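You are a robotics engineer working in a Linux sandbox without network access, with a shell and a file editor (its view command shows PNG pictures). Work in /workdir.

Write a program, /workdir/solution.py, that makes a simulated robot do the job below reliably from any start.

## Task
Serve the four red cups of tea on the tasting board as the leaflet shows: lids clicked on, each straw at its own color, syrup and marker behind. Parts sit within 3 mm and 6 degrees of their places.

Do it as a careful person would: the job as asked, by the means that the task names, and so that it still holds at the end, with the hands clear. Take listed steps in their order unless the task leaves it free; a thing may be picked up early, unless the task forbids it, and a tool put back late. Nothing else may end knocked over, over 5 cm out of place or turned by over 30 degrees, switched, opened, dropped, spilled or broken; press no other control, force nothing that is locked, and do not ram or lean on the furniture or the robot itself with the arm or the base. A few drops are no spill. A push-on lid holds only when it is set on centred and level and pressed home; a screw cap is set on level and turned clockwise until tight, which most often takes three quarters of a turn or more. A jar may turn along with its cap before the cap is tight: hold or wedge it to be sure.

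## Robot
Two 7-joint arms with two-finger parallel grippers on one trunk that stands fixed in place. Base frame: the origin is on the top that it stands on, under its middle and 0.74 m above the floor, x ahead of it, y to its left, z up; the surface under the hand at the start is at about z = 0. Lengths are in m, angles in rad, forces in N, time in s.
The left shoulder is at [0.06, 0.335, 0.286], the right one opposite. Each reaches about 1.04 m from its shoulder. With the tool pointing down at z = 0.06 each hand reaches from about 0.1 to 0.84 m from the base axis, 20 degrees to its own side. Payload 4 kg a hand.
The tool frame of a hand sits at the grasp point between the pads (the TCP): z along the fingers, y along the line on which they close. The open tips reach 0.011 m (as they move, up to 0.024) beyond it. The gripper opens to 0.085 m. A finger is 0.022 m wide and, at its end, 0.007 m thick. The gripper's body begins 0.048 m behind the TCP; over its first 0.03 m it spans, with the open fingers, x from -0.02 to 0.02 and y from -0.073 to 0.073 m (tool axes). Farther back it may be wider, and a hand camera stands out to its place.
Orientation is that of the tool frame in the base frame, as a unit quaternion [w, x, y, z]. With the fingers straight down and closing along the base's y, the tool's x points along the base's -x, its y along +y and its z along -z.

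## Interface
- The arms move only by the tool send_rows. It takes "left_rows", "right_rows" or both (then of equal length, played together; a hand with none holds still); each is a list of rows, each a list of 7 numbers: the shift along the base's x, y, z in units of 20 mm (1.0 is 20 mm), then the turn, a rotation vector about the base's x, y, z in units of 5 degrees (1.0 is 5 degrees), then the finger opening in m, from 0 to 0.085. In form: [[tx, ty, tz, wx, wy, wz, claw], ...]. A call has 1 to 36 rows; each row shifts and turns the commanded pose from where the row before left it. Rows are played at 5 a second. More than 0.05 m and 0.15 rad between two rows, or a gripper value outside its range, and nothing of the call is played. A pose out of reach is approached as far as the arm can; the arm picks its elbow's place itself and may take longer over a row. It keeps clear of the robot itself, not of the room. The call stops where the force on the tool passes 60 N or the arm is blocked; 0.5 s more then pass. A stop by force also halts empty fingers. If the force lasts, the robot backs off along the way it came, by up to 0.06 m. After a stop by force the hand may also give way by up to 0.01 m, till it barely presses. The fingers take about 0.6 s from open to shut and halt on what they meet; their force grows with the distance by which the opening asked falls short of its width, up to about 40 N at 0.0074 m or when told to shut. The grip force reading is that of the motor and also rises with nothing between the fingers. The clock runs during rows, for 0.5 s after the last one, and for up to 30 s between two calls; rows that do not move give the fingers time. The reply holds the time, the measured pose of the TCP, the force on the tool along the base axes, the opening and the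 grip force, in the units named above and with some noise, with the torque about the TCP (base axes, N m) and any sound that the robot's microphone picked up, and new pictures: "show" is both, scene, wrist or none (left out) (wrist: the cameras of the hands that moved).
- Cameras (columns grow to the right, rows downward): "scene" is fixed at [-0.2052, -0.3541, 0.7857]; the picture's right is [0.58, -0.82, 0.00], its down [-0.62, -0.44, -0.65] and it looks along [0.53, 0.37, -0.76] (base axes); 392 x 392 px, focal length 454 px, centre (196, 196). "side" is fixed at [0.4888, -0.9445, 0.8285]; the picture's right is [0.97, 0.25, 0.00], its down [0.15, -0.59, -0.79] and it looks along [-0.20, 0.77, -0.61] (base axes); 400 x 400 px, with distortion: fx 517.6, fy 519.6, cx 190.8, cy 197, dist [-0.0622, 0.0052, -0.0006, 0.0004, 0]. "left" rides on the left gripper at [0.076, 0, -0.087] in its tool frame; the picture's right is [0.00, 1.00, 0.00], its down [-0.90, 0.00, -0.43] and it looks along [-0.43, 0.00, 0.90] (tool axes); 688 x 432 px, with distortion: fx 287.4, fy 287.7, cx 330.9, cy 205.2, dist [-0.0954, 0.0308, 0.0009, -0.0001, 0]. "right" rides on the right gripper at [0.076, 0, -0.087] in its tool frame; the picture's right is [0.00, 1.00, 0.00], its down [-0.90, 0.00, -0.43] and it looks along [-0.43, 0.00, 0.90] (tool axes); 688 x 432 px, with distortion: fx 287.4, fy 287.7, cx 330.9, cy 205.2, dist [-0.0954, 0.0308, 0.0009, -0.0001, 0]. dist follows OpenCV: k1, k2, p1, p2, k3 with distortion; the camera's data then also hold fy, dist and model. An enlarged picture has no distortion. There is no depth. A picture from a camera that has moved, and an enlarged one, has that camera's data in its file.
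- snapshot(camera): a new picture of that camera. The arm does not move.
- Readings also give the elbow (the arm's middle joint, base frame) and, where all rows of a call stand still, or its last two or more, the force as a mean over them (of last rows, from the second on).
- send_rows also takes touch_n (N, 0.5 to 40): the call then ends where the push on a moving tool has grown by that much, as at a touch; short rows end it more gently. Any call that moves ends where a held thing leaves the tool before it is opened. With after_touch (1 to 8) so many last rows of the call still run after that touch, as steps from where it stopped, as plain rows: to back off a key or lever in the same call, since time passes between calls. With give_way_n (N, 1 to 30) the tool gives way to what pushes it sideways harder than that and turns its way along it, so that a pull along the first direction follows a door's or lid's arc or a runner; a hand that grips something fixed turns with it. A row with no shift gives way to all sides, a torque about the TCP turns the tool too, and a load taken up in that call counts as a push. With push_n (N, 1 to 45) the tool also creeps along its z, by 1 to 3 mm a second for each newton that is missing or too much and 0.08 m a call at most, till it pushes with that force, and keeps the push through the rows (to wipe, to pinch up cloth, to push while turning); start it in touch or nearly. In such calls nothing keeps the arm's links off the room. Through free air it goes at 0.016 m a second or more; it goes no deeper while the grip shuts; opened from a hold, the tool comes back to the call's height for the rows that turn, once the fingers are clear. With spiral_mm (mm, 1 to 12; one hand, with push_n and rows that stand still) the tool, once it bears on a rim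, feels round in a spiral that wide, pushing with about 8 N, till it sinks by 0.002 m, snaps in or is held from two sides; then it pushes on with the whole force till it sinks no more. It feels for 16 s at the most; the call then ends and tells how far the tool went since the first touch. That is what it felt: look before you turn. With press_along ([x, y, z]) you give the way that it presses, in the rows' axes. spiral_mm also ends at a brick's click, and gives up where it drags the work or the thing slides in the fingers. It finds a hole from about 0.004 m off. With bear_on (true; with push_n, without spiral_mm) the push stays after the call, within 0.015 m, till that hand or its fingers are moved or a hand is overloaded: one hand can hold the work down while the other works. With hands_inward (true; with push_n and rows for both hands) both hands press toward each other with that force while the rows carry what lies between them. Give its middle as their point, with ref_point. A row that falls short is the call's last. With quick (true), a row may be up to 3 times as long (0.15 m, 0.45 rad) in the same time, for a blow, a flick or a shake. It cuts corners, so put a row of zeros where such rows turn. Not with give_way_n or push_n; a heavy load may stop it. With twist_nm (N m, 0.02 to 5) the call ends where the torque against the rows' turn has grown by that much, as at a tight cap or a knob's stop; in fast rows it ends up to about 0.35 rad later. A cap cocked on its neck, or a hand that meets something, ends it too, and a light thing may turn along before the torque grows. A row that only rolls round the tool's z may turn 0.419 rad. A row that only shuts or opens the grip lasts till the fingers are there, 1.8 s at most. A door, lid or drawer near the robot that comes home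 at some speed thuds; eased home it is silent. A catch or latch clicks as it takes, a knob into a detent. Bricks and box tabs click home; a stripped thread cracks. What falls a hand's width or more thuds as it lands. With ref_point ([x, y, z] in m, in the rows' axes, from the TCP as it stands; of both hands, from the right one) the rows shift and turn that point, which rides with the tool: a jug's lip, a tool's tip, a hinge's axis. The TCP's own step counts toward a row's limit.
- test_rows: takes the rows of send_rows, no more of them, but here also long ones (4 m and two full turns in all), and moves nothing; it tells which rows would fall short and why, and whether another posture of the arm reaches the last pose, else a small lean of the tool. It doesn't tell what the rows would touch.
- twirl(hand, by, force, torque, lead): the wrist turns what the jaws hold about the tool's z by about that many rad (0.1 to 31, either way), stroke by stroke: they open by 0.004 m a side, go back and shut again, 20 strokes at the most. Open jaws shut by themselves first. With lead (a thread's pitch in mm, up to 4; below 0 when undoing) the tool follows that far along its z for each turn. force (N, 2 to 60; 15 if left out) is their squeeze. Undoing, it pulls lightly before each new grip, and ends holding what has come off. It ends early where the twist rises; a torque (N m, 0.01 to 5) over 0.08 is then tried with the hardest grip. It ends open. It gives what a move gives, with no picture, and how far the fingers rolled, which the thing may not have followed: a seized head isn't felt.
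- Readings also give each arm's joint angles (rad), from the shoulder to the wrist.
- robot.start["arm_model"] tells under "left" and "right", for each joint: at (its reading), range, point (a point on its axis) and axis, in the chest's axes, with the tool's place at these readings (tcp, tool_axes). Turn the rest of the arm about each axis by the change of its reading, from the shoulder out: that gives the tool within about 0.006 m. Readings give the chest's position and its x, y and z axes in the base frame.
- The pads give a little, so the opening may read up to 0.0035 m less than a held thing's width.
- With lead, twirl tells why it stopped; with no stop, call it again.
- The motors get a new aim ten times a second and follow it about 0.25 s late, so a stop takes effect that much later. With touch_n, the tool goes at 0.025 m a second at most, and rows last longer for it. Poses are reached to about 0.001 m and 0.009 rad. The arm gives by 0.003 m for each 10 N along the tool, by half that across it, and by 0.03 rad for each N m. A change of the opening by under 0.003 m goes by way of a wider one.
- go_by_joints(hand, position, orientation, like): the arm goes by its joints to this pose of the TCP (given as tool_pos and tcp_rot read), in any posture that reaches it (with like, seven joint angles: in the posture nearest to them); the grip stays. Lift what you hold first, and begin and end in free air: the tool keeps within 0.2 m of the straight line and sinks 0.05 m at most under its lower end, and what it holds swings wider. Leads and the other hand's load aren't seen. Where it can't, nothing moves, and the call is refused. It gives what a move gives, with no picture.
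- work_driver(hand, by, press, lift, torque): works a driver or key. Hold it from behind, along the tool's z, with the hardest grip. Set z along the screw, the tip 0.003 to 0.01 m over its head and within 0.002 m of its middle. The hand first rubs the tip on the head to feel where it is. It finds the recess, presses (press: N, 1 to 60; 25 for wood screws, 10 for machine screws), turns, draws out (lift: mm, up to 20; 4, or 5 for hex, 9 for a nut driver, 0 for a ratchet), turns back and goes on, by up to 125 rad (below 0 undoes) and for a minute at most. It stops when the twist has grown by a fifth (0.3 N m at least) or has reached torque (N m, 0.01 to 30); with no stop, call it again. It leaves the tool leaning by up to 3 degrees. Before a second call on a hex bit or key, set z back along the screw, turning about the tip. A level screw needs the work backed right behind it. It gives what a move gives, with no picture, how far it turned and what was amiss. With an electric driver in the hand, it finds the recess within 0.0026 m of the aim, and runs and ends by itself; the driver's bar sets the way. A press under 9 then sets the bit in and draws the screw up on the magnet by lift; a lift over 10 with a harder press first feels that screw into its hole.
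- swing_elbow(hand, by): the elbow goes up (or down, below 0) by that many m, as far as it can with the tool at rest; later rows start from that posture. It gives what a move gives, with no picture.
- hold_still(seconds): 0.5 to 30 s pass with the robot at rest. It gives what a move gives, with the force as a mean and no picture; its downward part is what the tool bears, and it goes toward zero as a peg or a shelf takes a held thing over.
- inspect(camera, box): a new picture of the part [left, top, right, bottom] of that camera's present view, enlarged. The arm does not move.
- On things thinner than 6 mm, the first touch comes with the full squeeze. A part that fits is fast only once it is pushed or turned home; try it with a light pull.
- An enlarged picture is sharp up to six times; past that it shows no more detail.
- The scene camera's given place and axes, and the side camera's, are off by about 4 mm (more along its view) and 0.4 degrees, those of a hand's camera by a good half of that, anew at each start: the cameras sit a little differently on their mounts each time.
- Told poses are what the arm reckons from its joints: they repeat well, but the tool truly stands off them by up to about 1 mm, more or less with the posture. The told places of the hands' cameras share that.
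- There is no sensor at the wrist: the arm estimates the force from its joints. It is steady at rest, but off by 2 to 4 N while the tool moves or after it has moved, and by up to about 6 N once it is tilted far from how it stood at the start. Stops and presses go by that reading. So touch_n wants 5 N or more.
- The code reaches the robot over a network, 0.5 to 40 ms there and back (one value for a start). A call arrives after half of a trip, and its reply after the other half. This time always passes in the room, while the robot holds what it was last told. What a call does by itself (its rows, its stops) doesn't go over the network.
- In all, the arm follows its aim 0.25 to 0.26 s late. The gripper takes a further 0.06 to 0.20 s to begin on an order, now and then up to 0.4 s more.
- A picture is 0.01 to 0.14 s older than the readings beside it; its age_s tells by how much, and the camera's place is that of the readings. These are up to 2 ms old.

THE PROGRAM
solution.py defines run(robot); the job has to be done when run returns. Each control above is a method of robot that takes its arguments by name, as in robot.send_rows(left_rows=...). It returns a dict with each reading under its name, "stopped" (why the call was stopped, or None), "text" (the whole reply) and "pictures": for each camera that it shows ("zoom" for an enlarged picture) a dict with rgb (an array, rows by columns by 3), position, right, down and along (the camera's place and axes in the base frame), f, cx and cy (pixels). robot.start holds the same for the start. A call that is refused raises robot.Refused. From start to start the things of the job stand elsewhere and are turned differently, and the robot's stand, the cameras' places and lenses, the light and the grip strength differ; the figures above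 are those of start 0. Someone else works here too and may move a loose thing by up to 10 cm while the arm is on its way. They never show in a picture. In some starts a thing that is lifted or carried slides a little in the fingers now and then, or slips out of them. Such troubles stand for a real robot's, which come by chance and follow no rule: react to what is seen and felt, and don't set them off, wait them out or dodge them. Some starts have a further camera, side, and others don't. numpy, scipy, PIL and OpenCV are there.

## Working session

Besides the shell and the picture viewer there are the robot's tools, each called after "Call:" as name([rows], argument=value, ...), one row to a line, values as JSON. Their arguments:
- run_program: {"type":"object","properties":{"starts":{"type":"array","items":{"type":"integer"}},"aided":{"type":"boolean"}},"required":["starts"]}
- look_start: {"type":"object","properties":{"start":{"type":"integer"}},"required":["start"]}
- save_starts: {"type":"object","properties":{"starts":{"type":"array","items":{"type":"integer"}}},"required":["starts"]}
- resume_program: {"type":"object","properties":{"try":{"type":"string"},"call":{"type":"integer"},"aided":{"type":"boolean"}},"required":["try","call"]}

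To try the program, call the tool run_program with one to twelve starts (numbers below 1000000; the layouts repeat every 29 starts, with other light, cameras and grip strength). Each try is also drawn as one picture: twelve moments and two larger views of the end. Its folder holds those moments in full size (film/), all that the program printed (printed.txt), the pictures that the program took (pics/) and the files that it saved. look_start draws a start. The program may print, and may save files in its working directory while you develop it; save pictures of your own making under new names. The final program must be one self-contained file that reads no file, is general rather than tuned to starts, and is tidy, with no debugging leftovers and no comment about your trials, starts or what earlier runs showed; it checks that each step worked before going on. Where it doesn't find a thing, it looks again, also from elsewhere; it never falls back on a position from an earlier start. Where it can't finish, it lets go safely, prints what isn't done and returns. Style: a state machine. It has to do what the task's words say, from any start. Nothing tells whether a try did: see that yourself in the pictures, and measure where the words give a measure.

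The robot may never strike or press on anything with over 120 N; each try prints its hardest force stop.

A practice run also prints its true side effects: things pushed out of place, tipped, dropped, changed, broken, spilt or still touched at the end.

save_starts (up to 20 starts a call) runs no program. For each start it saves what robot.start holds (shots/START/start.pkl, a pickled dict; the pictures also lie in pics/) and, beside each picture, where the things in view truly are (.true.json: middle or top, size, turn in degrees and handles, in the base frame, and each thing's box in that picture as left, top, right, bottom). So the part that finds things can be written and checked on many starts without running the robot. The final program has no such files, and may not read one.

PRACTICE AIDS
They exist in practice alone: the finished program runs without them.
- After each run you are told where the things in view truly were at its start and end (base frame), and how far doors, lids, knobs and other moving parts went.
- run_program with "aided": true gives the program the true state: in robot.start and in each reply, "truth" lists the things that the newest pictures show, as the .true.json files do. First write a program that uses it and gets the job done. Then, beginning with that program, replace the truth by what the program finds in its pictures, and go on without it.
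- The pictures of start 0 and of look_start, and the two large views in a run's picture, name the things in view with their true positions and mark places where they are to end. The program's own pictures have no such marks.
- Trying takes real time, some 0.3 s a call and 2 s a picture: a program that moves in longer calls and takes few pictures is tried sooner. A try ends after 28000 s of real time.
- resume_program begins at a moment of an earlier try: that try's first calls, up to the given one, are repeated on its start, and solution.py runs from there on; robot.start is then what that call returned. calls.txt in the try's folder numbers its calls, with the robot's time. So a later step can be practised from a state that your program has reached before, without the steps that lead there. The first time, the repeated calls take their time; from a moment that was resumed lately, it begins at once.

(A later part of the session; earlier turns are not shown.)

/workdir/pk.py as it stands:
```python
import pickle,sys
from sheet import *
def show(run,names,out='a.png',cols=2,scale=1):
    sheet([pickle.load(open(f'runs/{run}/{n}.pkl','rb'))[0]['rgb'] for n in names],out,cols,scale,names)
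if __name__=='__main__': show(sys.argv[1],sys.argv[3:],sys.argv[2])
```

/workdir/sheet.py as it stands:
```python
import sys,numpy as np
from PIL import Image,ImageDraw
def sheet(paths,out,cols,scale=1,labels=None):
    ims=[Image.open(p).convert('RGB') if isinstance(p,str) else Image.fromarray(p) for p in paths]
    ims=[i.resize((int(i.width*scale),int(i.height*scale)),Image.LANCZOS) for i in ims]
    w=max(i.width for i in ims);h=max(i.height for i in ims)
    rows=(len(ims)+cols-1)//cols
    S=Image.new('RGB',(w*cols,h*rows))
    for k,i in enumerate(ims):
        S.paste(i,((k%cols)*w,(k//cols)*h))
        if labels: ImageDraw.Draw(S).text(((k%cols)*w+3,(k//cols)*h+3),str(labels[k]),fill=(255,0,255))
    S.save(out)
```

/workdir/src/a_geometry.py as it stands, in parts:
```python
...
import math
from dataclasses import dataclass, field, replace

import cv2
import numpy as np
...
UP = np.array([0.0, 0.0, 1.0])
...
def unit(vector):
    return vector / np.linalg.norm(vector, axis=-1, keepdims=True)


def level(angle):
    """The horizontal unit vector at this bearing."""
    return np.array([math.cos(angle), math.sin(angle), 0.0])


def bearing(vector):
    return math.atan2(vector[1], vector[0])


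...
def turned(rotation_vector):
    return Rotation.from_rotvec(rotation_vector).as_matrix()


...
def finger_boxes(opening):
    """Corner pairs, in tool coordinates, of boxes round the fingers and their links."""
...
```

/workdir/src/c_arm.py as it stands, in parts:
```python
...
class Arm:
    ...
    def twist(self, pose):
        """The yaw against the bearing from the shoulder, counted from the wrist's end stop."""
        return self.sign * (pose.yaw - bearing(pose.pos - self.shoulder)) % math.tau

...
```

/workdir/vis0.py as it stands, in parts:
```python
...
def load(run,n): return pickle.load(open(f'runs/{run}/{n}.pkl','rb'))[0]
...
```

View /workdir/a.png

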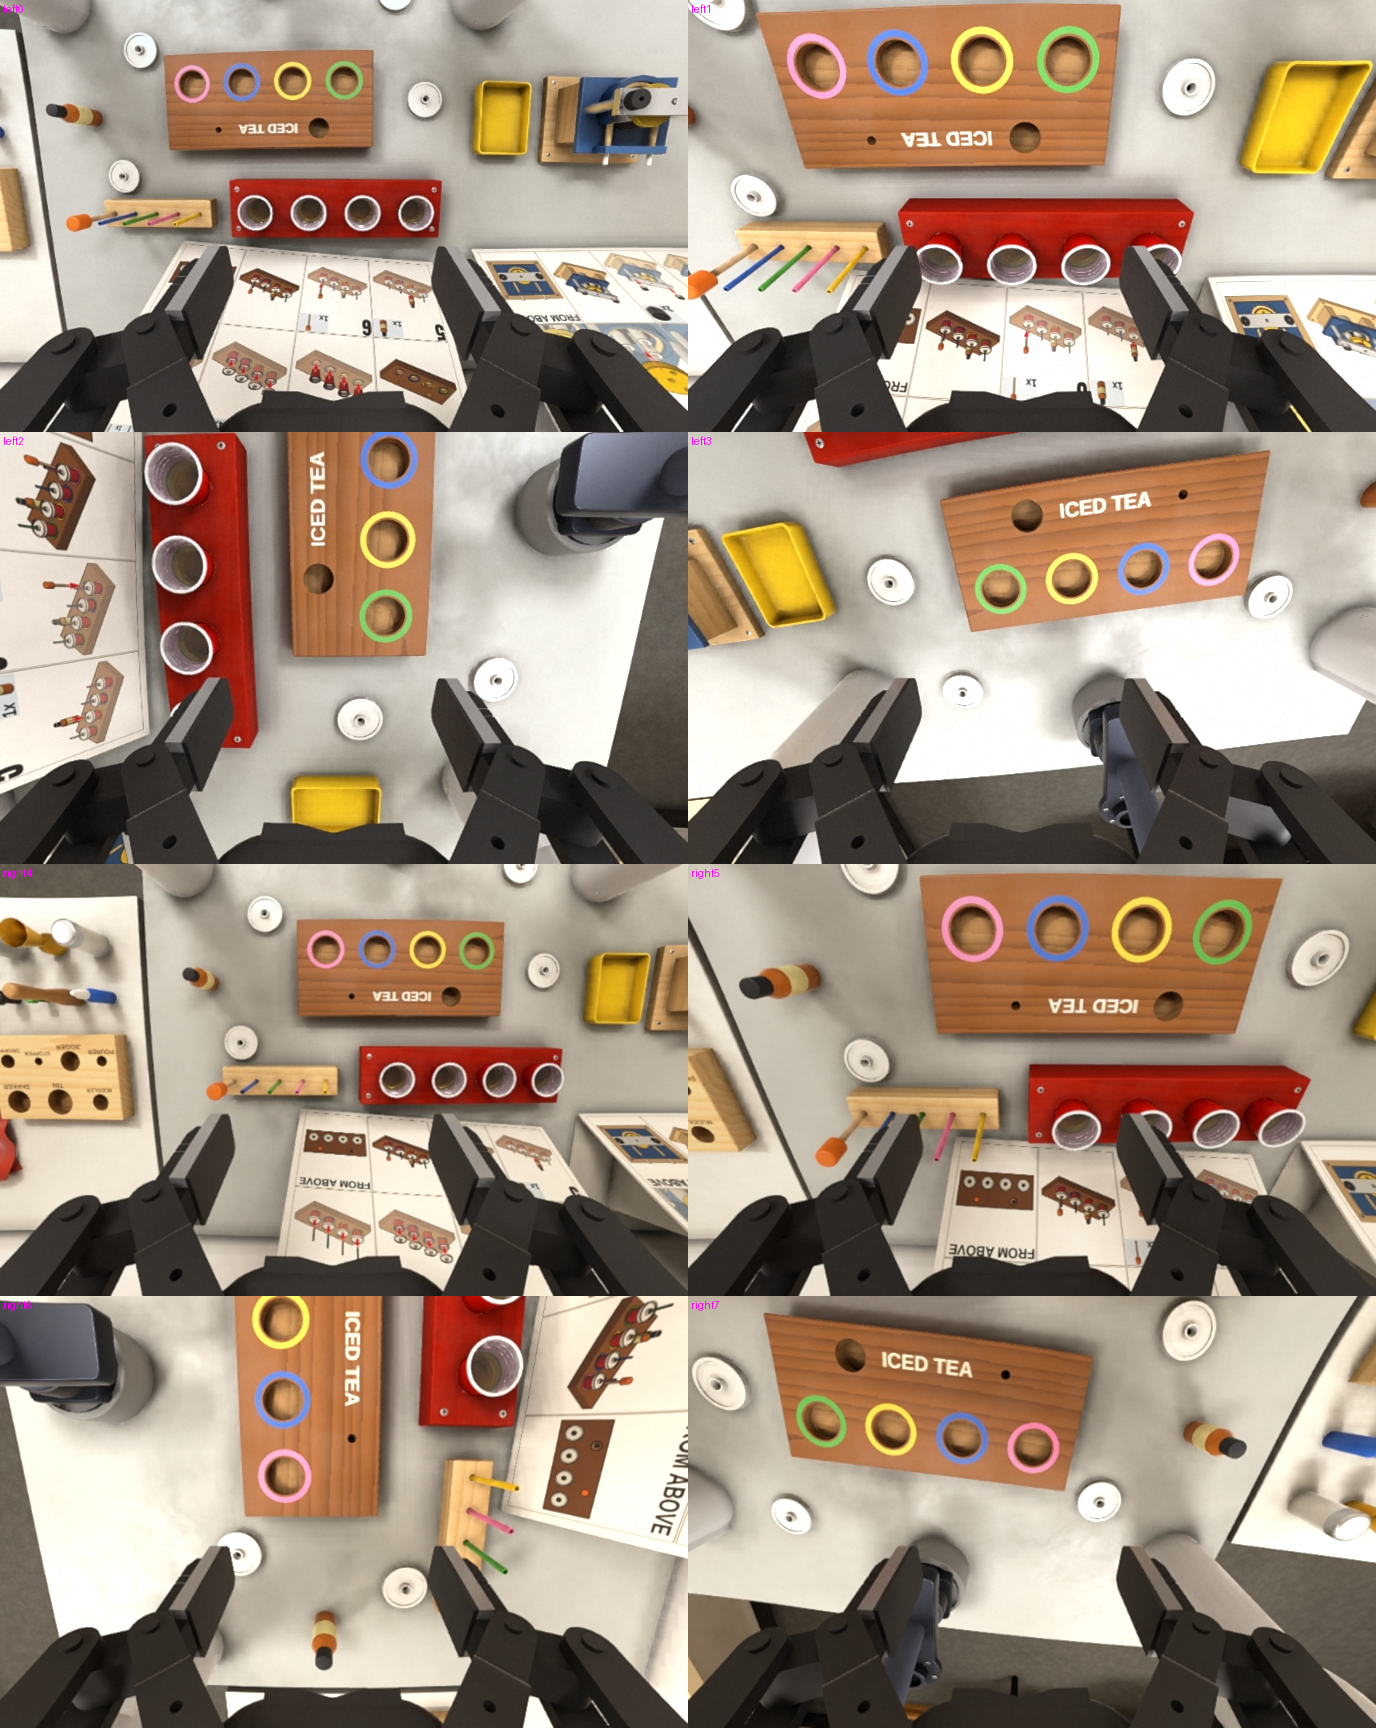

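```bash
cd /workdir && python3 pk.py 009_start0 a.png cupg0 cuph0 lidg1 lidh1 lide1 strg1 strh1 strz1 && python3 pk.py 005_start0 b.png marker1 markerheld markerhover bigA
```

```text
(no output)
```

View /workdir/a.png

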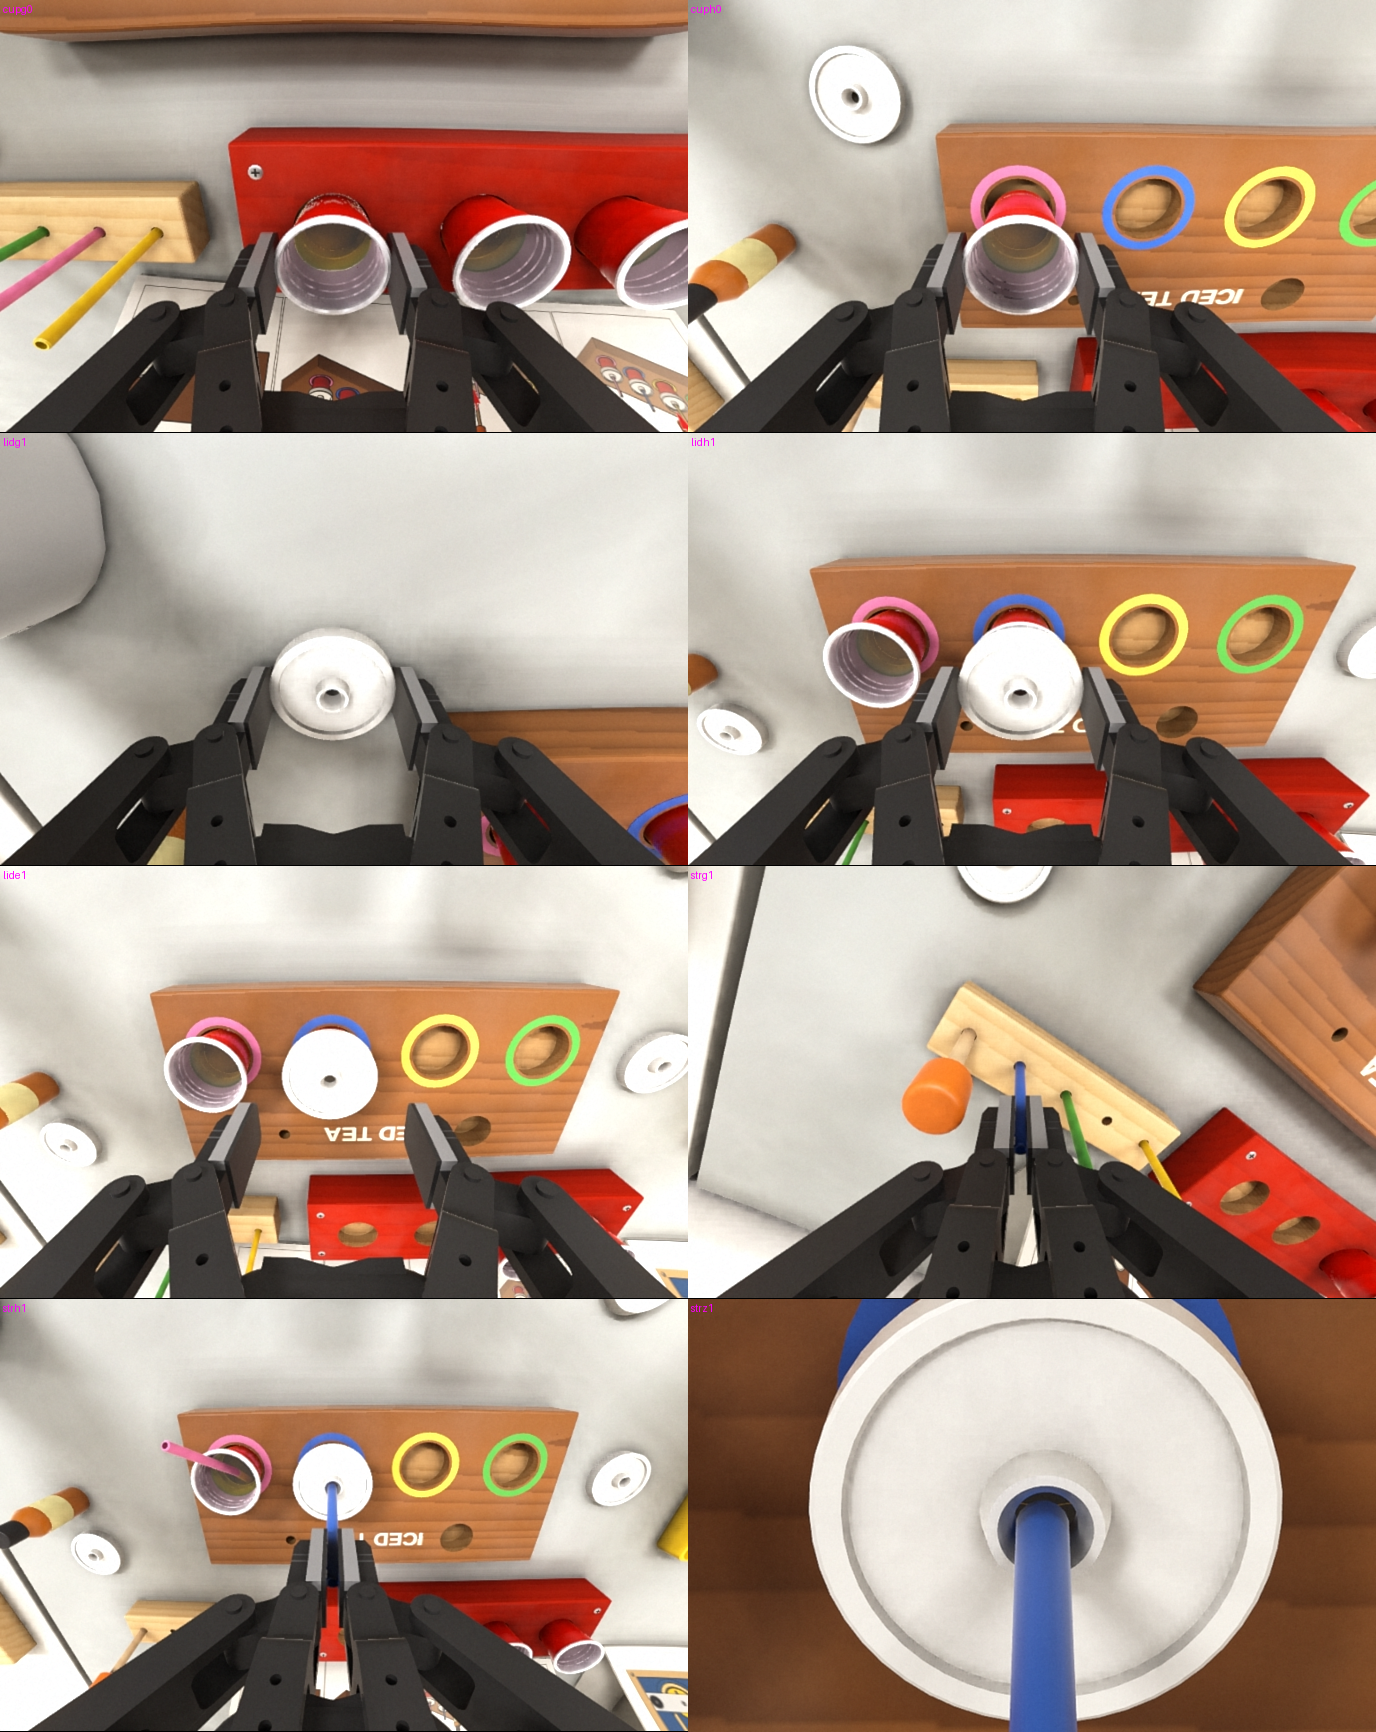

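View /workdir/b.png

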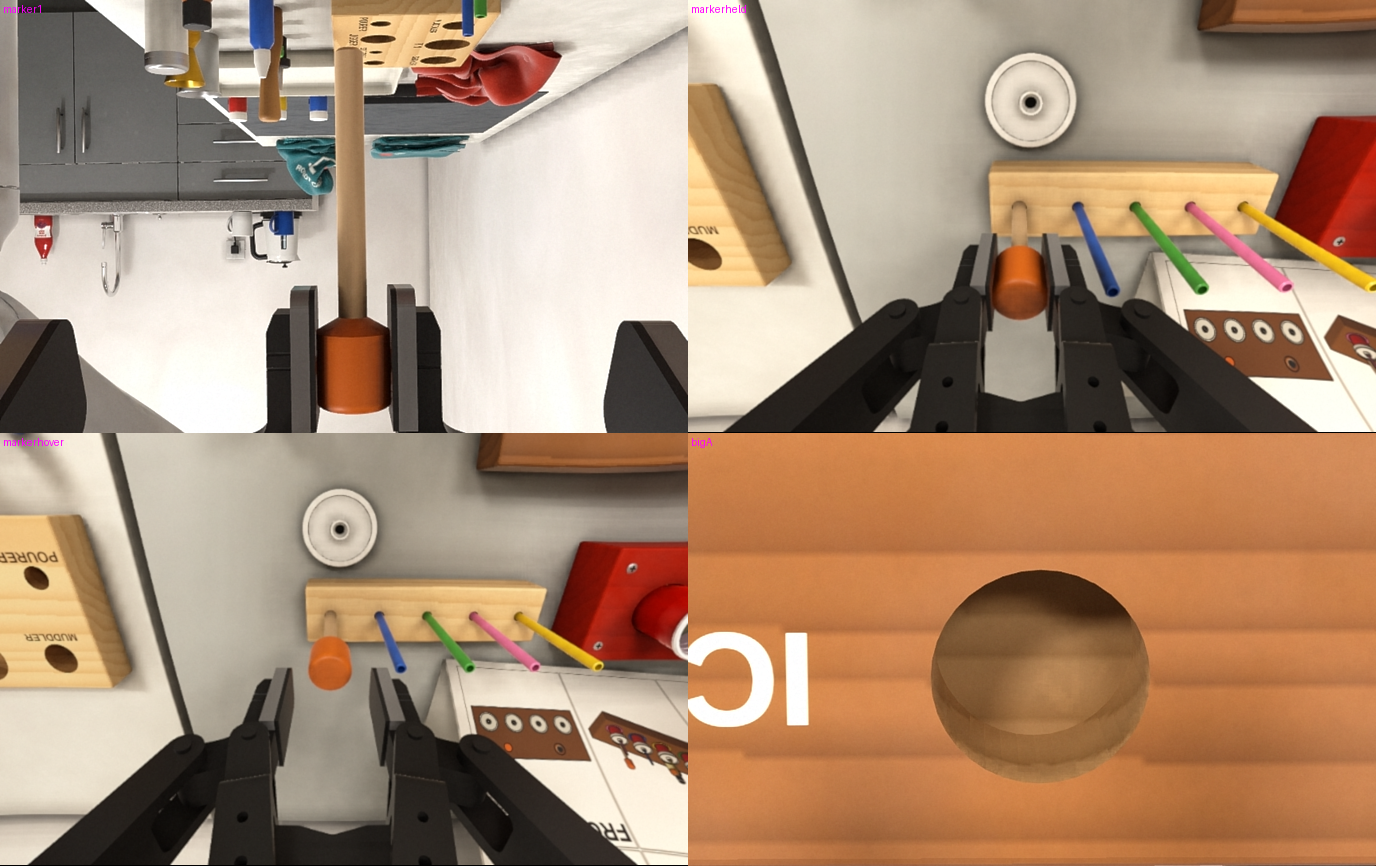

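```bash
cd /workdir && python3 -c "
import pickle, numpy as np
for n in ['strh1','strz1']:
    d=pickle.load(open(f'runs/009_start0/{n}.pkl','rb'))
    print(len(d), {k:(v if k!='rgb' else v.shape) for k,v in d[0].items()})
print(d[2] if len(d)>2 else '')
import cv2, scipy; print(cv2.__version__, scipy.__version__, np.__version__)
import sys; print(sys.version)
"; cat exp5.py | head -70
```

```text
3 {'position': array([ 0.1247, -0.0321,  0.2526]), 'right': array([ 0.0021,  1.    , -0.0022]), 'down': array([ 0.9029, -0.001 ,  0.4298]), 'along': array([ 0.4298, -0.0028, -0.9029]), 'f': 287.4, 'cx': 330.9, 'cy': 205.2, 'fy': 287.7, 'dist': array([-0.0954,  0.0308,  0.0009, -0.0001,  0.    ]), 'model': 'radial', 'age_s': 0.091, 'rgb': (432, 688, 3)}
3 {'position': array([ 0.1247, -0.0321,  0.2526]), 'right': array([ 0.0021,  1.    , -0.0022]), 'down': array([ 0.9029, -0.001 ,  0.4298]), 'along': array([ 0.4298, -0.0028, -0.9029]), 'f': 1707.0, 'cx': 346.3, 'cy': 325.3, 'age_s': 0.098, 'rgb': (433, 688, 3)}
{'stopped': None, 'text': "clock: 124.0\nleft_tool_pos: [0.2002, -0.0327, 0.1645]\nleft_tcp_rot: [-0.001, 0.002, 1.0, -0.001]\nleft_contact_force: [-0.2, -0.1, 0.4]\nleft_mean force: [-0.09, -0.08, 0.43]\nleft_moment: [0.0, 0.01, 0.01]\nleft_width: 0.006\nleft_grip_force: 38.0\nleft_joint angles: [0.738, 0.445, -0.627, 1.899, 0.325, 0.901, 1.621]\nleft_elbow: [0.1961, 0.215, 0.667]\nright_tool_pos: [0.3496, -0.5003, 0.4002]\nright_tcp_rot: [0.002, 0.479, 0.878, 0.0]\nright_contact_force: [1.6, -2.4, -1.5]\nright_mean force: [1.63, -2.3, -1.5]\nright_moment: [0.46, 0.42, 0.17]\nright_width: 0.0853\nright_grip_force: 0.1\nright_joint angles: [-1.45, 0.133, -1.047, 1.487, 0.115, 1.585, 2.55]\nright_elbow: [0.0581, -0.381, 0.7041]\nleft joints allow a turn about the tool's z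 of: [2.269, -5.76]\nchest position: [-0.0, -0.0, 0.2857]\nchest axes: [[1.0, 0.0, 0.0], [0.0, 1.0, 0.0], [0.0, 0.0, 1.0]]", 'clock': 124.0, 'left_tool_pos': [0.2002, -0.0327, 0.1645], 'left_tcp_rot': [-0.001, 0.002, 1.0, -0.001], 'left_contact_force': [-0.2, -0.1, 0.4], 'left_mean force': [-0.09, -0.08, 0.43], 'left_moment': [0.0, 0.01, 0.01], 'left_width': 0.006, 'left_grip_force': 38.0, 'left_joint angles': [0.738, 0.445, -0.627, 1.899, 0.325, 0.901, 1.621], 'left_elbow': [0.1961, 0.215, 0.667], 'right_tool_pos': [0.3496, -0.5003, 0.4002], 'right_tcp_rot': [0.002, 0.479, 0.878, 0.0], 'right_contact_force': [1.6, -2.4, -1.5], 'right_mean force': [1.63, -2.3, -1.5], 'right_moment': [0.46, 0.42, 0.17], 'right_width': 0.0853, 'right_grip_force': 0.1, 'right_joint angles': [-1.45, 0.133, -1.047, 1.487, 0.115, 1.585, 2.55], 'right_elbow': [0.0581, -0.381, 0.7041], "left joints allow a turn about the tool's z of": [2.269, -5.76], 'chest position': [-0.0, -0.0, 0.2857], 'chest axes': [[1.0, 0.0, 0.0], [0.0, 1.0, 0.0], [0.0, 0.0, 1.0]]}
4.12.0 1.16.1 2.3.5
3.13.15 (main, Aug  5 2026, 12:25:43) [GCC 15.3.0]
def tipz(w): return 0.011+0.05715*(np.sqrt(1-(-0.0924+w/2/0.05715)**2)-0.7603)
def run(robot):
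    x=X(robot); h='left'
    x.move('right',[0.35,-0.5,0.4],tool(-1.0))
    ring=[np.array([0.1989-0.00073*k,-0.1076+0.0749*k]) for k in range(4)]
    def fine(p):
        for i in range(4):
            e=np.r_[p-x.pos(h)[:2],0]
            if np.linalg.norm(e)<0.00025: break
            x.by(h,e,hold=2)
    def at(p,z,**kw): x.move(h,[p[0],p[1],z],**kw)
    for k,(cy,rk) in enumerate([(-0.007,0),(0.068,1)]):
        c=[0.385,cy]
        at(c,0.16,R=tool(0),claw=0.062); at(c,0.078); x.grip(h,[0.045,0.043][k]); x.snap(h,f'cupg{k}')
        at(c,0.15,step=0.015); at(ring[rk],0.15,step=0.02); at(ring[rk],0.092,step=0.02,hold=2); x.snap(h,f'cuph{k}')
        at(ring[rk],0.05,touch_n=6,step=0.005); x.snap(h,f'cupd{k}'); x.grip(h,0.062); x.by(h,[0,0,0.05]); x.snap(h,f'cupe{k}'); at(ring[rk],0.16)
    for k,(c,yaw) in enumerate([((0.336,-0.244),0.9),((0.138,-0.202),0)]):
        at(c,0.18,R=tool(yaw),claw=0.066); at(c,0.06); at(c,tipz(0.053)+0.002,step=0.01); x.grip(h,0.047); x.snap(h,f'lidg{k}')
        at(c,0.16); at(ring[k],0.16,R=tool(0.0)); at(ring[k],0.10,hold=2); x.snap(h,f'lidh{k}'); at(ring[k],0.088,hold=2); fine(ring[k])
        at(ring[k],0.06,touch_n=6,step=0.003); x.snap(h,f'lidd{k}')
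        for i in range(6):
            x.by(h,[0,0,-0.0012],hold=2)
            if x.last[h+'_contact_force'][2]>25: break
        x.grip(h,0.064); x.by(h,[0,0,0.05]); x.snap(h,f'lide{k}'); at(ring[k],0.18)
    for k,(c,off) in enumerate([((0.395,-0.144),0),((0.395,-0.216),0.0015)]):
        at(c,0.22,R=tool(0.6),claw=0.018); at(c,0.11); fine(np.array(c)); at(c,0.102,step=0.01); x.grip(h,0.002); x.snap(h,f'strg{k}')
        at(c,0.22,step=0.02); at(ring[k],0.22,R=tool(0.0)); at(ring[k],0.165,hold=2); fine(ring[k]+[off,0]); p=x.snap(h,f'strh{k}'); x.zoom(h,box(p,[*ring[k],0.07],115),f'strz{k}')
        x.by(h,[0,0,-0.07],touch_n=6,step=0.004); p=x.snap(h,f'strd{k}');x.zoom(h,box(p,[*ring[k],0.07],115),f'strdz{k}')
        if x.pos(h)[2]>0.14:
            x.move(h,push_n=8,spiral_mm=3,hold=3)
            x.by(h,[0,0,-0.06],touch_n=6,step=0.004)
        x.grip(h,0.018); at(ring[k],0.22)
```

```bash
cd /workdir && cat > src/b_pictures.py <<'EOF'
# ---------------------------------------------------------------------------------------------
# Pictures
# ---------------------------------------------------------------------------------------------

PICTURE_SIZE = np.array([688, 432])
HUES = {"yellow": (53, 11), "green": (105, 28), "blue": (222, 25), "pink": (334, 14)}


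@dataclass(frozen=True, eq=False)
class Lens:
    """A camera in the base frame; the columns of axes are its right, down and along."""
    origin: np.ndarray
    axes: np.ndarray
    focal: np.ndarray
    centre: np.ndarray
    distortion: np.ndarray

    @classmethod
    def of(cls, picture):
        axes = np.transpose([picture["right"], picture["down"], picture["along"]])
        return cls(np.array(picture["position"]), Rotation.from_matrix(axes).as_matrix(),
                   np.array([picture["f"], picture.get("fy", picture["f"])]),
                   np.array([picture["cx"], picture["cy"]]) - 0.5,
                   np.array(picture.get("dist", np.zeros(5)), float))

    def corrected(self, fix):
        """Shifted by fix[:3] and turned by fix[3:], both in its own axes."""
        return replace(self, origin=self.origin + self.axes @ fix[:3],
                       axes=self.axes @ turned(fix[3:]))

    def carried(self, pos, axes):
        return replace(self, origin=pos + axes @ self.origin, axes=axes @ self.axes)

    def project(self, points):
        seen = (points - self.origin) @ self.axes
        depth = np.maximum(seen[..., 2], 0.001)
        x, y = seen[..., 0] / depth, seen[..., 1] / depth
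        k1, k2, p1, p2, k3 = self.distortion
        r2 = np.minimum(x * x + y * y, 2.6)
        gain = 1 + r2 * (k1 + r2 * (k2 + r2 * k3)) + 2 * (p1 * y + p2 * x).clip(-0.01, 0.01)
        return np.stack([x * gain + p2 * r2, y * gain + p1 * r2], -1) * self.focal + self.centre

    def rays(self, pixels):
        flat = cv2.undistortPoints((pixels - self.centre).reshape(-1, 1, 2) / self.focal,
                                   np.eye(3), self.distortion)[:, 0]
        return np.c_[flat, np.ones(len(flat))] @ self.axes.T

    def box_round(self, points):
        """The part of the picture, in its proportions, that shows these points."""
        pixels = self.project(points)
        low, high = pixels.min(0), pixels.max(0)
        half = PICTURE_SIZE / 2 * np.clip(((high - low) / PICTURE_SIZE).max(), 1 / 6, 1)
        middle = np.clip((low + high) / 2, half, PICTURE_SIZE - half)
        return [round(value) for value in (*(middle - half), *(middle + half))]


def sample(image, pixels):
    """Bilinear samples at an array of pixels with two leading axes; zero off the picture."""
    return cv2.remap(image, pixels.astype(np.float32), None, cv2.INTER_LINEAR)


def ramp(value, low, high):
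    return np.clip((value - low) / (high - low), 0, 1)


class View:
    """A picture from a hand camera, with the state of the hand that took it."""

    def __init__(self, picture, arm):
        self.arm, self.told_lens = arm, Lens.of(picture)
        self.tool_pos, self.tool_axes, self.opening = arm.pos, arm.axes, arm.width
        self.rgb = picture["rgb"].astype(np.float32)

    @property
    def lens(self):
        return self.told_lens.corrected(self.arm.camera_fix)

    @functools.cached_property
    def clear(self):
        """1 where the picture shows the room, 0 on the fingers and along its border."""
        rows, columns = self.rgb.shape[:2]
        grid = np.stack(np.meshgrid(np.arange(1.5, columns, 4), np.arange(1.5, rows, 4)), -1)
        rays = self.lens.rays(grid) @ self.tool_axes
        eye = (self.lens.origin - self.tool_pos) @ self.tool_axes
        crossings = (finger_boxes(self.opening) - eye) / rays[:, None, None, :]
        hit = (crossings.min(2).max(-1) < crossings.max(2).min(-1)).any(1)
        mask = cv2.resize((~hit).reshape(grid.shape[:2]).astype(np.uint8), (columns, rows))
        return cv2.erode(mask, np.ones((7, 7)), borderValue=0).astype(np.float32)

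    @functools.cached_property
    def hsv(self):
        """Hue in degrees, saturation and value, with the camera's colour cast taken out."""
        balanced = cv2.GaussianBlur(self.rgb, (0, 0), 0.6) * self.arm.colour_gains / 255
        return cv2.cvtColor(balanced.astype(np.float32), cv2.COLOR_RGB2HSV)

    def grey_gains(self):
        """Channel gains that make the table and the paper in this picture neutral."""
        bright, dim = self.rgb.max(2), self.rgb.min(2)
        grey = np.median(self.rgb[(dim > 0.72 * bright) & (dim > 80) & (bright < 245)], axis=0)
        return grey.mean() / grey

    def tint(self, hue, spread, saturation):
        """How well each pixel has this hue, with at least this saturation; 0 to 1."""
        off = (self.hsv[..., 0] - hue + 180) % 360 - 180
        return (np.exp(-(off / spread) ** 2) * ramp(self.hsv[..., 1], saturation / 2, saturation)
                * ramp(self.hsv[..., 2], 0.08, 0.16))

    @functools.cached_property
    def colours(self):
        """The tints of the four colours that rings and straws come in, as four channels."""
        return np.dstack([self.tint(hue, spread, 0.3) for hue, spread in HUES.values()])

    def smoothed(self, sigma):
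        return cv2.GaussianBlur(self.rgb, (0, 0), sigma)

    def pixels_per_metre(self, point):
        return self.lens.focal[0] / max((point - self.lens.origin) @ self.lens.axes[:, 2], 0.03)

    def shows(self, points, blockers=()):
        """Which of the points are in the picture, behind no finger and none of the blockers."""
        lens = self.lens
        shown = sample(self.clear, lens.project(points)[None])[0] > 0.99
        for body in blockers:
            shown &= ~body.hides(points, lens.origin)
        return shown

EOF
cat > src/c_outlines.py <<'EOF'
# ---------------------------------------------------------------------------------------------
# Shapes, and fitting their outlines to pictures
# ---------------------------------------------------------------------------------------------

ANY, BRIGHTER, DARKER, BLUER = (0, 0, 0), (1, 1, 1), (-1, -1, -1), (-1, 1, 1)


class Circle(NamedTuple):
    """A level edge.  Arc picks the side as a camera sees it; inside is how its inside differs."""
    radius: float
    height: float
    arc: str = "all"
    inside: tuple = ANY
    centre: tuple = (0.0, 0.0)


class Wall(NamedTuple):
    """A stretch of an upright cylinder, seen by its two sides."""
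    radius: float
    bottom: float
    top: float


@dataclass(frozen=True, eq=False)
class Shape:
    """Edges that show in pictures, and the solid as (height, radius) pairs from the foot up."""
    circles: tuple
    walls: tuple = ()
    solid: tuple = ((0.0, 0.0), (0.0001, 0.0))

    @property
    def height(self):
        return self.solid[-1][0]

    @property
    def radius(self):
        return max(radius for _, radius in self.solid)


@dataclass(frozen=True, eq=False)
class Body:
    """A shape in the base frame; it stands on its foot, along the last of its axes."""
    shape: Shape
    foot: np.ndarray
    axes: np.ndarray = field(default_factory=lambda: np.eye(3))

    @property
    def lean(self):
        return math.acos(min(self.axes[2, 2], 1.0))

    def at(self, height):
        return self.foot + height * self.axes[:, 2]

    def carry(self, points):
        return self.foot + points @ self.axes.T

    def moved(self, twist, pivot):
        """Turned about the pivot by twist[3:], then shifted by twist[:3]."""
        turn = turned(twist[3:])
        return Body(self.shape, pivot + turn @ (self.foot - pivot) + twist[:3], turn @ self.axes)

    def surface(self):
        """Points on the solid."""
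        heights = np.linspace(0, self.shape.height, math.ceil(self.shape.height / 0.012) + 1)
        radii = np.interp(heights, *zip(*self.shape.solid))
        spokes = np.array([level(angle) for angle in np.arange(12) * math.tau / 12])
        return self.carry((radii[:, None, None] * spokes + heights[:, None, None] * UP)
                          .reshape(-1, 3))

    def hides(self, points, eye):
        """Which of the points the solid hides from the eye."""
        points, eye = (points - self.foot) @ self.axes, (eye - self.foot) @ self.axes
        heights = np.linspace(0, self.shape.height, 32)
        radii = np.interp(heights, *zip(*self.shape.solid))
        share = (heights - points[:, 2:]) / (eye[2] - points[:, 2:])
        crossing = points[:, None, :2] + share[..., None] * (eye - points)[:, None, :2]
        return ((share > 0.01) & (np.linalg.norm(crossing, axis=2) < radii)).any(1)

    def outline(self, eye):
        """Edge points facing the eye, in own axes: rows of point, tangent, outward, inside."""
        eye = (eye - self.foot) @ self.axes
        rows = []
        for radius, height, arc, inside, centre in self.shape.circles:
            angles = np.linspace(0, math.tau, int(16 + 1600 * radius), endpoint=False)
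            outward = np.stack([np.cos(angles), np.sin(angles), 0 * angles], 1)
            points = radius * outward + (*centre, height)
            facing = np.sum(outward * unit(eye - points), 1)
            edge = np.stack(np.broadcast_arrays(points, np.cross(UP, outward), outward, inside), 1)
            rows.append(edge[{"all": facing < 2, "near": facing > 0.03, "far": facing < 0}[arc]])
        for radius, bottom, top in self.shape.walls:
            if math.hypot(*eye[:2]) > 1.5 * radius:
                heights = np.arange(bottom + 0.001, top, 0.0025)[:, None]
                for side in (-1, 1):
                    outward = level(bearing(eye) + side * math.acos(radius / math.hypot(*eye[:2])))
                    rows.append(np.stack(np.broadcast_arrays(radius * outward + heights * UP, UP,
                                                             outward, ANY), 1))
        return np.concatenate(rows)


class Edges:
    """The points of a body's outline that one view shows, and how the picture meets them."""

    def __init__(self, body, view, blockers=()):
        self.view, self.lens = view, view.lens
        outline = body.outline(self.lens.origin)
        shown = view.shows(body.carry(outline[:, 0]), [*blockers, body])
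        self.share_shown = shown.mean()
        self.local, tangents, outward, self.inside = outline[shown].transpose(1, 0, 2)
        self.points = body.carry(self.local)
        self.pixels = self.lens.project(self.points)
        along, across = (self.lens.project(body.carry(self.local + 1e-4 * step)) - self.pixels
                         for step in (tangents, outward))
        normals = unit(along[:, ::-1] * (1, -1))
        self.normals = normals * np.sign(np.sum(normals * across, 1))[:, None]
        self.scale = view.pixels_per_metre(body.at(body.shape.height / 2))

    def agreement(self, points, blur):
        """For each copy of the points, the sum of how well a picture edge runs through them."""
        sigma = max(blur * self.scale, 0.8)
        image, pixels = self.view.smoothed(sigma), self.lens.project(points)
        across, along = (sample(image, pixels - step) - sample(image, pixels + step)
                         for step in (sigma * self.normals, sigma * self.normals[:, ::-1] * (1, -1)))
        across2, along2 = np.sum(across ** 2, -1), np.sum(along ** 2, -1)
        score = (across2 - along2) / (across2 + along2 + 14 ** 2)
        wrong_way = np.sum(across * self.inside, -1) < 0
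        return np.sum(np.where(wrong_way, 0, score) * sample(self.view.clear, pixels), -1)

    def snap(self, reach):
        """Find the picture's edge within reach of each point: sets targets and weights."""
        offsets = np.linspace(-1, 1, 33) * max(reach * self.scale, 2.5)
        step = max(0.00012 * self.scale, 0.7)
        image = self.view.smoothed(step)
        pixels = self.pixels[:, None] + offsets[:, None] * self.normals[:, None]
        change = (sample(image, pixels - step * self.normals[:, None])
                  - sample(image, pixels + step * self.normals[:, None]))
        strength = np.linalg.norm(change, axis=2)
        strength[np.sum(change * self.inside[:, None], 2) < 0] = 0
        best = np.argmax(strength * np.exp(-np.linspace(-1, 1, 33) ** 2), 1).clip(1, 31)
        rows = np.arange(len(best))
        for _ in range(8):
            best = (best + np.sign(strength[rows, best + 1] - strength[rows, best - 1]).astype(int)
                    * (np.maximum(strength[rows, best + 1], strength[rows, best - 1])
                       > strength[rows, best])).clip(1, 31)
        before, peak, after = (strength[rows, best + k] for k in (-1, 0, 1))
        fine = np.clip((after - before) / (2 * (2 * peak - before - after) + 1e-6), -1, 1)
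        found = offsets[best] + fine * (offsets[1] - offsets[0])
        self.targets = self.pixels + found[:, None] * self.normals
        self.weights = ramp(peak, 5, 25) * (peak >= np.maximum(before, after))

    def misses(self, body, lens):
        """Distances of the outline from the snapped edges, in units of their uncertainty."""
        miss = np.sum((lens.project(body.carry(self.local)) - self.targets) * self.normals, 1)
        return self.weights * miss / (0.3 + 0.00008 * self.scale)


class Fit(NamedTuple):
    body: Body
    support: float


def solve(misses, count):
    """Robust least squares for parameters that are scaled to a prior of one."""
    def residuals(parameters):
        miss = misses(parameters)
        return np.concatenate([0.5 * miss / (1 + (miss / 1.2) ** 2) ** 0.25, parameters])
    return optimize.least_squares(residuals, np.zeros(count), diff_step=None, max_nfev=12,
                                  x_scale=1.0, xtol=1e-3).x


def fit(body, views, freedom, pivot=None, blockers=()):
    """Fit a body to the views.

    Each row of freedom is a twist by which the body may be off, as one standard deviation.
    The longer ones are searched on a grid first.  The support is the share of the shown outline
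    that lies on edges of the pictures.
    """
    pivot = body.foot if pivot is None else pivot

    def edges_of(guess):
        edges = [Edges(guess, view, blockers) for view in views]
        return [e for e in edges if e.share_shown > 0.2]

    edges = edges_of(body)
    if not edges:
        return Fit(body, 0.0)
    lever = np.linalg.norm(edges[0].points - pivot, axis=1).mean()
    spans = 2.5 * np.linalg.norm(freedom * np.repeat([1, lever], 3), axis=1)
    spacing = max(0.001, (np.prod(2 * spans[spans > 0.003]) / 1500) ** (1 / max(sum(spans > 0.003), 1)))
    grid = np.array(list(itertools.product(*(
        np.linspace(-2.5, 2.5, 2 * round(span / spacing) + 1) if span > 0.003 else [0.0]
        for span in spans))))
    twists = grid @ freedom
    turns = turned(twists[:, 3:])
    scores = sum(e.agreement(pivot + twists[:, None, :3]
                             + np.einsum("kij,nj->kni", turns, e.points - pivot), 0.5 * spacing)
                 for e in edges) / sum(len(e.points) for e in edges)
    parameters = grid[np.argmax(scores - 0.003 * np.sum(grid ** 2, 1))]

    for reach in (1.6 * spacing, 0.001, 0.0006):
        edges = edges_of(body.moved(parameters @ freedom, pivot))
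        if not edges:
            return Fit(body, 0.0)
        for e in edges:
            e.snap(reach)
        parameters = solve(lambda p: np.concatenate(
            [e.misses(body.moved(p @ freedom, pivot), e.lens) for e in edges]), parameters)
    body = body.moved(parameters @ freedom, pivot)
    return Fit(body, sum(e.agreement(body.carry(e.local)[None], 0.0002)[0] for e in edges)
               / sum(len(e.points) for e in edges))


def freedoms(shift, turn=(0, 0, 0), axes=np.eye(3)):
    """Rows of twists for standard deviations along and about the given axes."""
    rows = np.diag([*shift, *turn]) @ np.kron(np.eye(2), axes.T)
    return rows[rows.any(1)]

EOF
python3 - <<'EOF'
import re
s=open('/workdir/src/c_outlines.py').read()
old=s[s.index('def solve('):s.index('def fit(')]
new='''def solve(misses, parameters):
    """Robust Gauss-Newton steps for parameters that are scaled to a prior of one."""
    for _ in range(6):
        miss = misses(parameters)
        slopes = np.stack([(misses(parameters + step) - miss) / 0.001
                           for step in 0.001 * np.eye(len(parameters))], 1)
        weights = 0.25 / (1 + (miss / max(2 * np.median(np.abs(miss)), 0.8)) ** 2)
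        parameters = parameters - np.linalg.solve(
            slopes.T @ (weights[:, None] * slopes) + np.eye(len(parameters)),
            slopes.T @ (weights * miss) + parameters)
    return parameters


'''
s=s.replace(old,new)
open('/workdir/src/c_outlines.py','w').write(s)
a=open('/workdir/src/a_geometry.py').read()
a=a.replace("from dataclasses import dataclass, field, replace\n","from dataclasses import dataclass, field, replace\nfrom typing import NamedTuple\n")
open('/workdir/src/a_geometry.py','w').write(a)
EOF
mv src/c_arm.py src/f_arm.py
cat > src/d_kinds.py <<'EOF'
# ---------------------------------------------------------------------------------------------
# The things of the job
# ---------------------------------------------------------------------------------------------

BOARD_TOP = 0.032
RING_SPOTS = [(0.0, 0.075 * (1.5 - index)) for index in range(4)]
BIG_HOLE_SPOT, SMALL_HOLE_SPOT = (0.068, 0.075), (0.068, -0.075)

RING = Shape((Circle(0.027, 0.0, inside=BLUER), Circle(0.0212, 0.0, inside=(1, -1, -1))))
BIG_HOLE = Shape((Circle(0.015, 0.0, inside=DARKER),))
SMALL_HOLE = Shape((Circle(0.0045, 0.0, inside=DARKER),))
BOARD = Shape(tuple(shape.circles[0]._replace(centre=spot) for shape, spot in (
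    *((RING, spot) for spot in RING_SPOTS), (BIG_HOLE, BIG_HOLE_SPOT), (SMALL_HOLE, SMALL_HOLE_SPOT))))

CUP = Shape((Circle(0.0245, 0.0455, inside=BRIGHTER), Circle(0.0215, 0.0462, inside=DARKER)),
            solid=((0.0, 0.015), (0.043, 0.0222), (0.044, 0.0245), (0.047, 0.0245)))
LID = Shape((Circle(0.0266, 0.0, "near"), Circle(0.0266, 0.009, "far"), Circle(0.023, 0.009),
             Circle(0.0053, 0.013, inside=DARKER)),
            solid=((0.0, 0.0266), (0.008, 0.0266), (0.0085, 0.0067), (0.013, 0.0067)))
STRAW = Shape((Circle(0.003, 0.0, "near"), Circle(0.003, 0.095, "far")), (Wall(0.003, 0.0, 0.095),),
              ((0.0, 0.003), (0.095, 0.003)))
BOTTLE = Shape((Circle(0.014, 0.0, "near"), Circle(0.014, 0.023, "near"),
                Circle(0.014, 0.047, "near"), Circle(0.009, 0.0615, "near"),
                Circle(0.009, 0.076, "far", DARKER)),
               (Wall(0.014, 0.0, 0.053), Wall(0.009, 0.063, 0.076)),
               ((0.0, 0.014), (0.053, 0.014), (0.0615, 0.009), (0.076, 0.009)))
MARKER = Shape((Circle(0.004, 0.001, "near"), Circle(0.011, 0.079, "near"),
                Circle(0.011, 0.099, "far")),
               (Wall(0.004, 0.002, 0.075), Wall(0.011, 0.079, 0.099)),
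               ((0.0, 0.004), (0.075, 0.004), (0.079, 0.011), (0.1, 0.011)))

EOF
cat > build.sh <<'EOF'
#!/bin/bash
# build.sh [extra pieces...] : joins the source pieces into solution.py
cd /workdir; cat src/[a-k]_*.py "$@" > solution.py; cat src/[a-k]_*.py > sol.py
EOF
chmod +x build.sh; ./build.sh
cat > off.py <<'EOF'
import pickle, numpy as np, cv2, types
import sol
from sol import *
from sheet import sheet
def fake(fix=None,gains=None):
    return types.SimpleNamespace(camera_fix=np.zeros(6) if fix is None else fix, colour_gains=np.ones(3) if gains is None else gains)
def mkview(pic,arm,pos,axes,width):
    arm.pos,arm.axes,arm.width=np.array(pos),axes,width
    return View(pic,arm)
def old(run,name,arm,side='left'):
    d=pickle.load(open(f'runs/{run}/{name}.pkl','rb')); r=d[2]; w,x,y,z=r[side+'_tcp_rot']
    return mkview(d[0],arm,r[side+'_tool_pos'],Rotation.from_quat([x,y,z,w]).as_matrix(),r[side+'_width']),d[1]
def draw(view,bodies,blockers=(),up=1,crop=None,mask=True):
    im=view.rgb.copy()
    if mask: im[...,1]=np.where(view.clear>0,im[...,1],im[...,1]*0.7+50)
    im=cv2.resize(im.astype(np.uint8),None,fx=up,fy=up,interpolation=cv2.INTER_CUBIC)
    allp=[]
    for b in bodies:
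        e=Edges(b,view,blockers)
        for p in e.pixels: cv2.circle(im,tuple(np.round(((p+0.5)*up-0.5)*16).astype(int).tolist()),14,(255,0,255),-1,cv2.LINE_AA,4)
        allp.append(view.lens.project(b.at(b.shape.height/2)))
    if crop:
        c=(np.mean(allp,0)*up).astype(int); im=cv2.getRectSubPix(im,(crop,crop),(float(c[0]),float(c[1])))
    return im
def mm(v): return np.round(np.asarray(v)*1000,2)
EOF
cat > t1.py <<'EOF'
from off import *
import time
arm=fake(np.load('fixl.npy')); print(arm.camera_fix)
ims=[]
def go(name,shape,foot,fr,pivot=None,up=2,held=False):
    v,t=old('009_start0',name,arm); t0=time.time()
    f=fit(Body(shape,np.array(foot)+[0.002,-0.002,0]),[v],fr,pivot=v.tool_pos if held else None)
    print(name,mm(f.body.foot),np.round(np.degrees(f.body.axes[:2,2]),2),round(f.support,2),'tool',mm(v.tool_pos),round(time.time()-t0,2))
    ims.append(draw(v,[f.body],up=up,crop=400))
s=freedoms((.003,.003,.001)); h=freedoms((.003,.002,.003),(0.01,0.06,0))
go('cupg0',CUP,(.385,-.007,.025),s); go('cupg1',CUP,(.385,.068,.025),s,up=2)
go('cuph0',CUP,(.199,-.1076,.039),h,held=True)
go('cupe0',CUP,(.199,-.1076,.0195),s,up=3)
go('lidg0',LID,(.336,-.244,0),s); go('lidg1',LID,(.138,-.202,0),s)
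go('lidh1',LID,(.198,-.0327,.078),h,held=True)
go('lide1',LID,(.198,-.0327,.0615),s,up=3)
go('strz1',LID,(.198,-.0327,.0615),s,up=1)
go('strg1',STRAW,(.395,-.216,.007),s,up=3)
go('strh1',STRAW,(.2,-.0327,.07),h,held=True,up=3)
go('strz1',STRAW,(.2,-.0327,.07),h,held=True,up=1)
sheet(ims,'a.png',4)
EOF
python3 t1.py
```

```text
[-0.00087606  0.00100468  0.00200581 -0.00361311  0.00022085  0.0001349 ]
cupg0 [384.68  -7.02  26.83] [0. 0.] 0.96 tool [385.6  -7.5  78.3] 0.08
cupg1 [385.09  68.21  26.33] [0. 0.] 0.95 tool [385.2  68.   78.9] 0.07
cuph0 [ 201.33 -106.52   38.76] [-2.29 -0.15] 0.96 tool [ 199.1 -107.1   91.9] 0.13
cupe0 [ 198.14 -106.54   20.85] [0. 0.] 0.96 tool [ 198.8 -107.6  122.1] 0.07
lidg0 [ 343.04 -243.57    0.64] [0. 0.] 0.07 tool [ 336.3 -244.5   23.3] 0.07
lidg1 [ 137.97 -201.41    1.51] [0. 0.] 0.73 tool [ 138.3 -201.9   22.6] 0.07
lidh1 [197.41 -32.46  79.16] [ 0.56 -0.16] 0.64 tool [197.9 -32.7  99.9] 0.16
lide1 [197.63 -33.79  63.36] [0. 0.] 0.53 tool [197.9 -33.  127.9] 0.09
strz1 [198.97 -32.19  63.47] [0. 0.] 0.87 tool [200.2 -32.7 164.5] 0.09
strg1 [ 401.87 -211.06    7.59] [0. 0.] 0.76 tool [ 395.1 -216.   101.3] 0.07
strh1 [200.12 -32.59  67.82] [ 1.66 -0.1 ] 0.71 tool [200.2 -32.7 164.5] 0.1
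strz1 [199.48 -32.55  68.81] [ 1.68 -0.07] 0.87 tool [200.2 -32.7 164.5] 0.14
```

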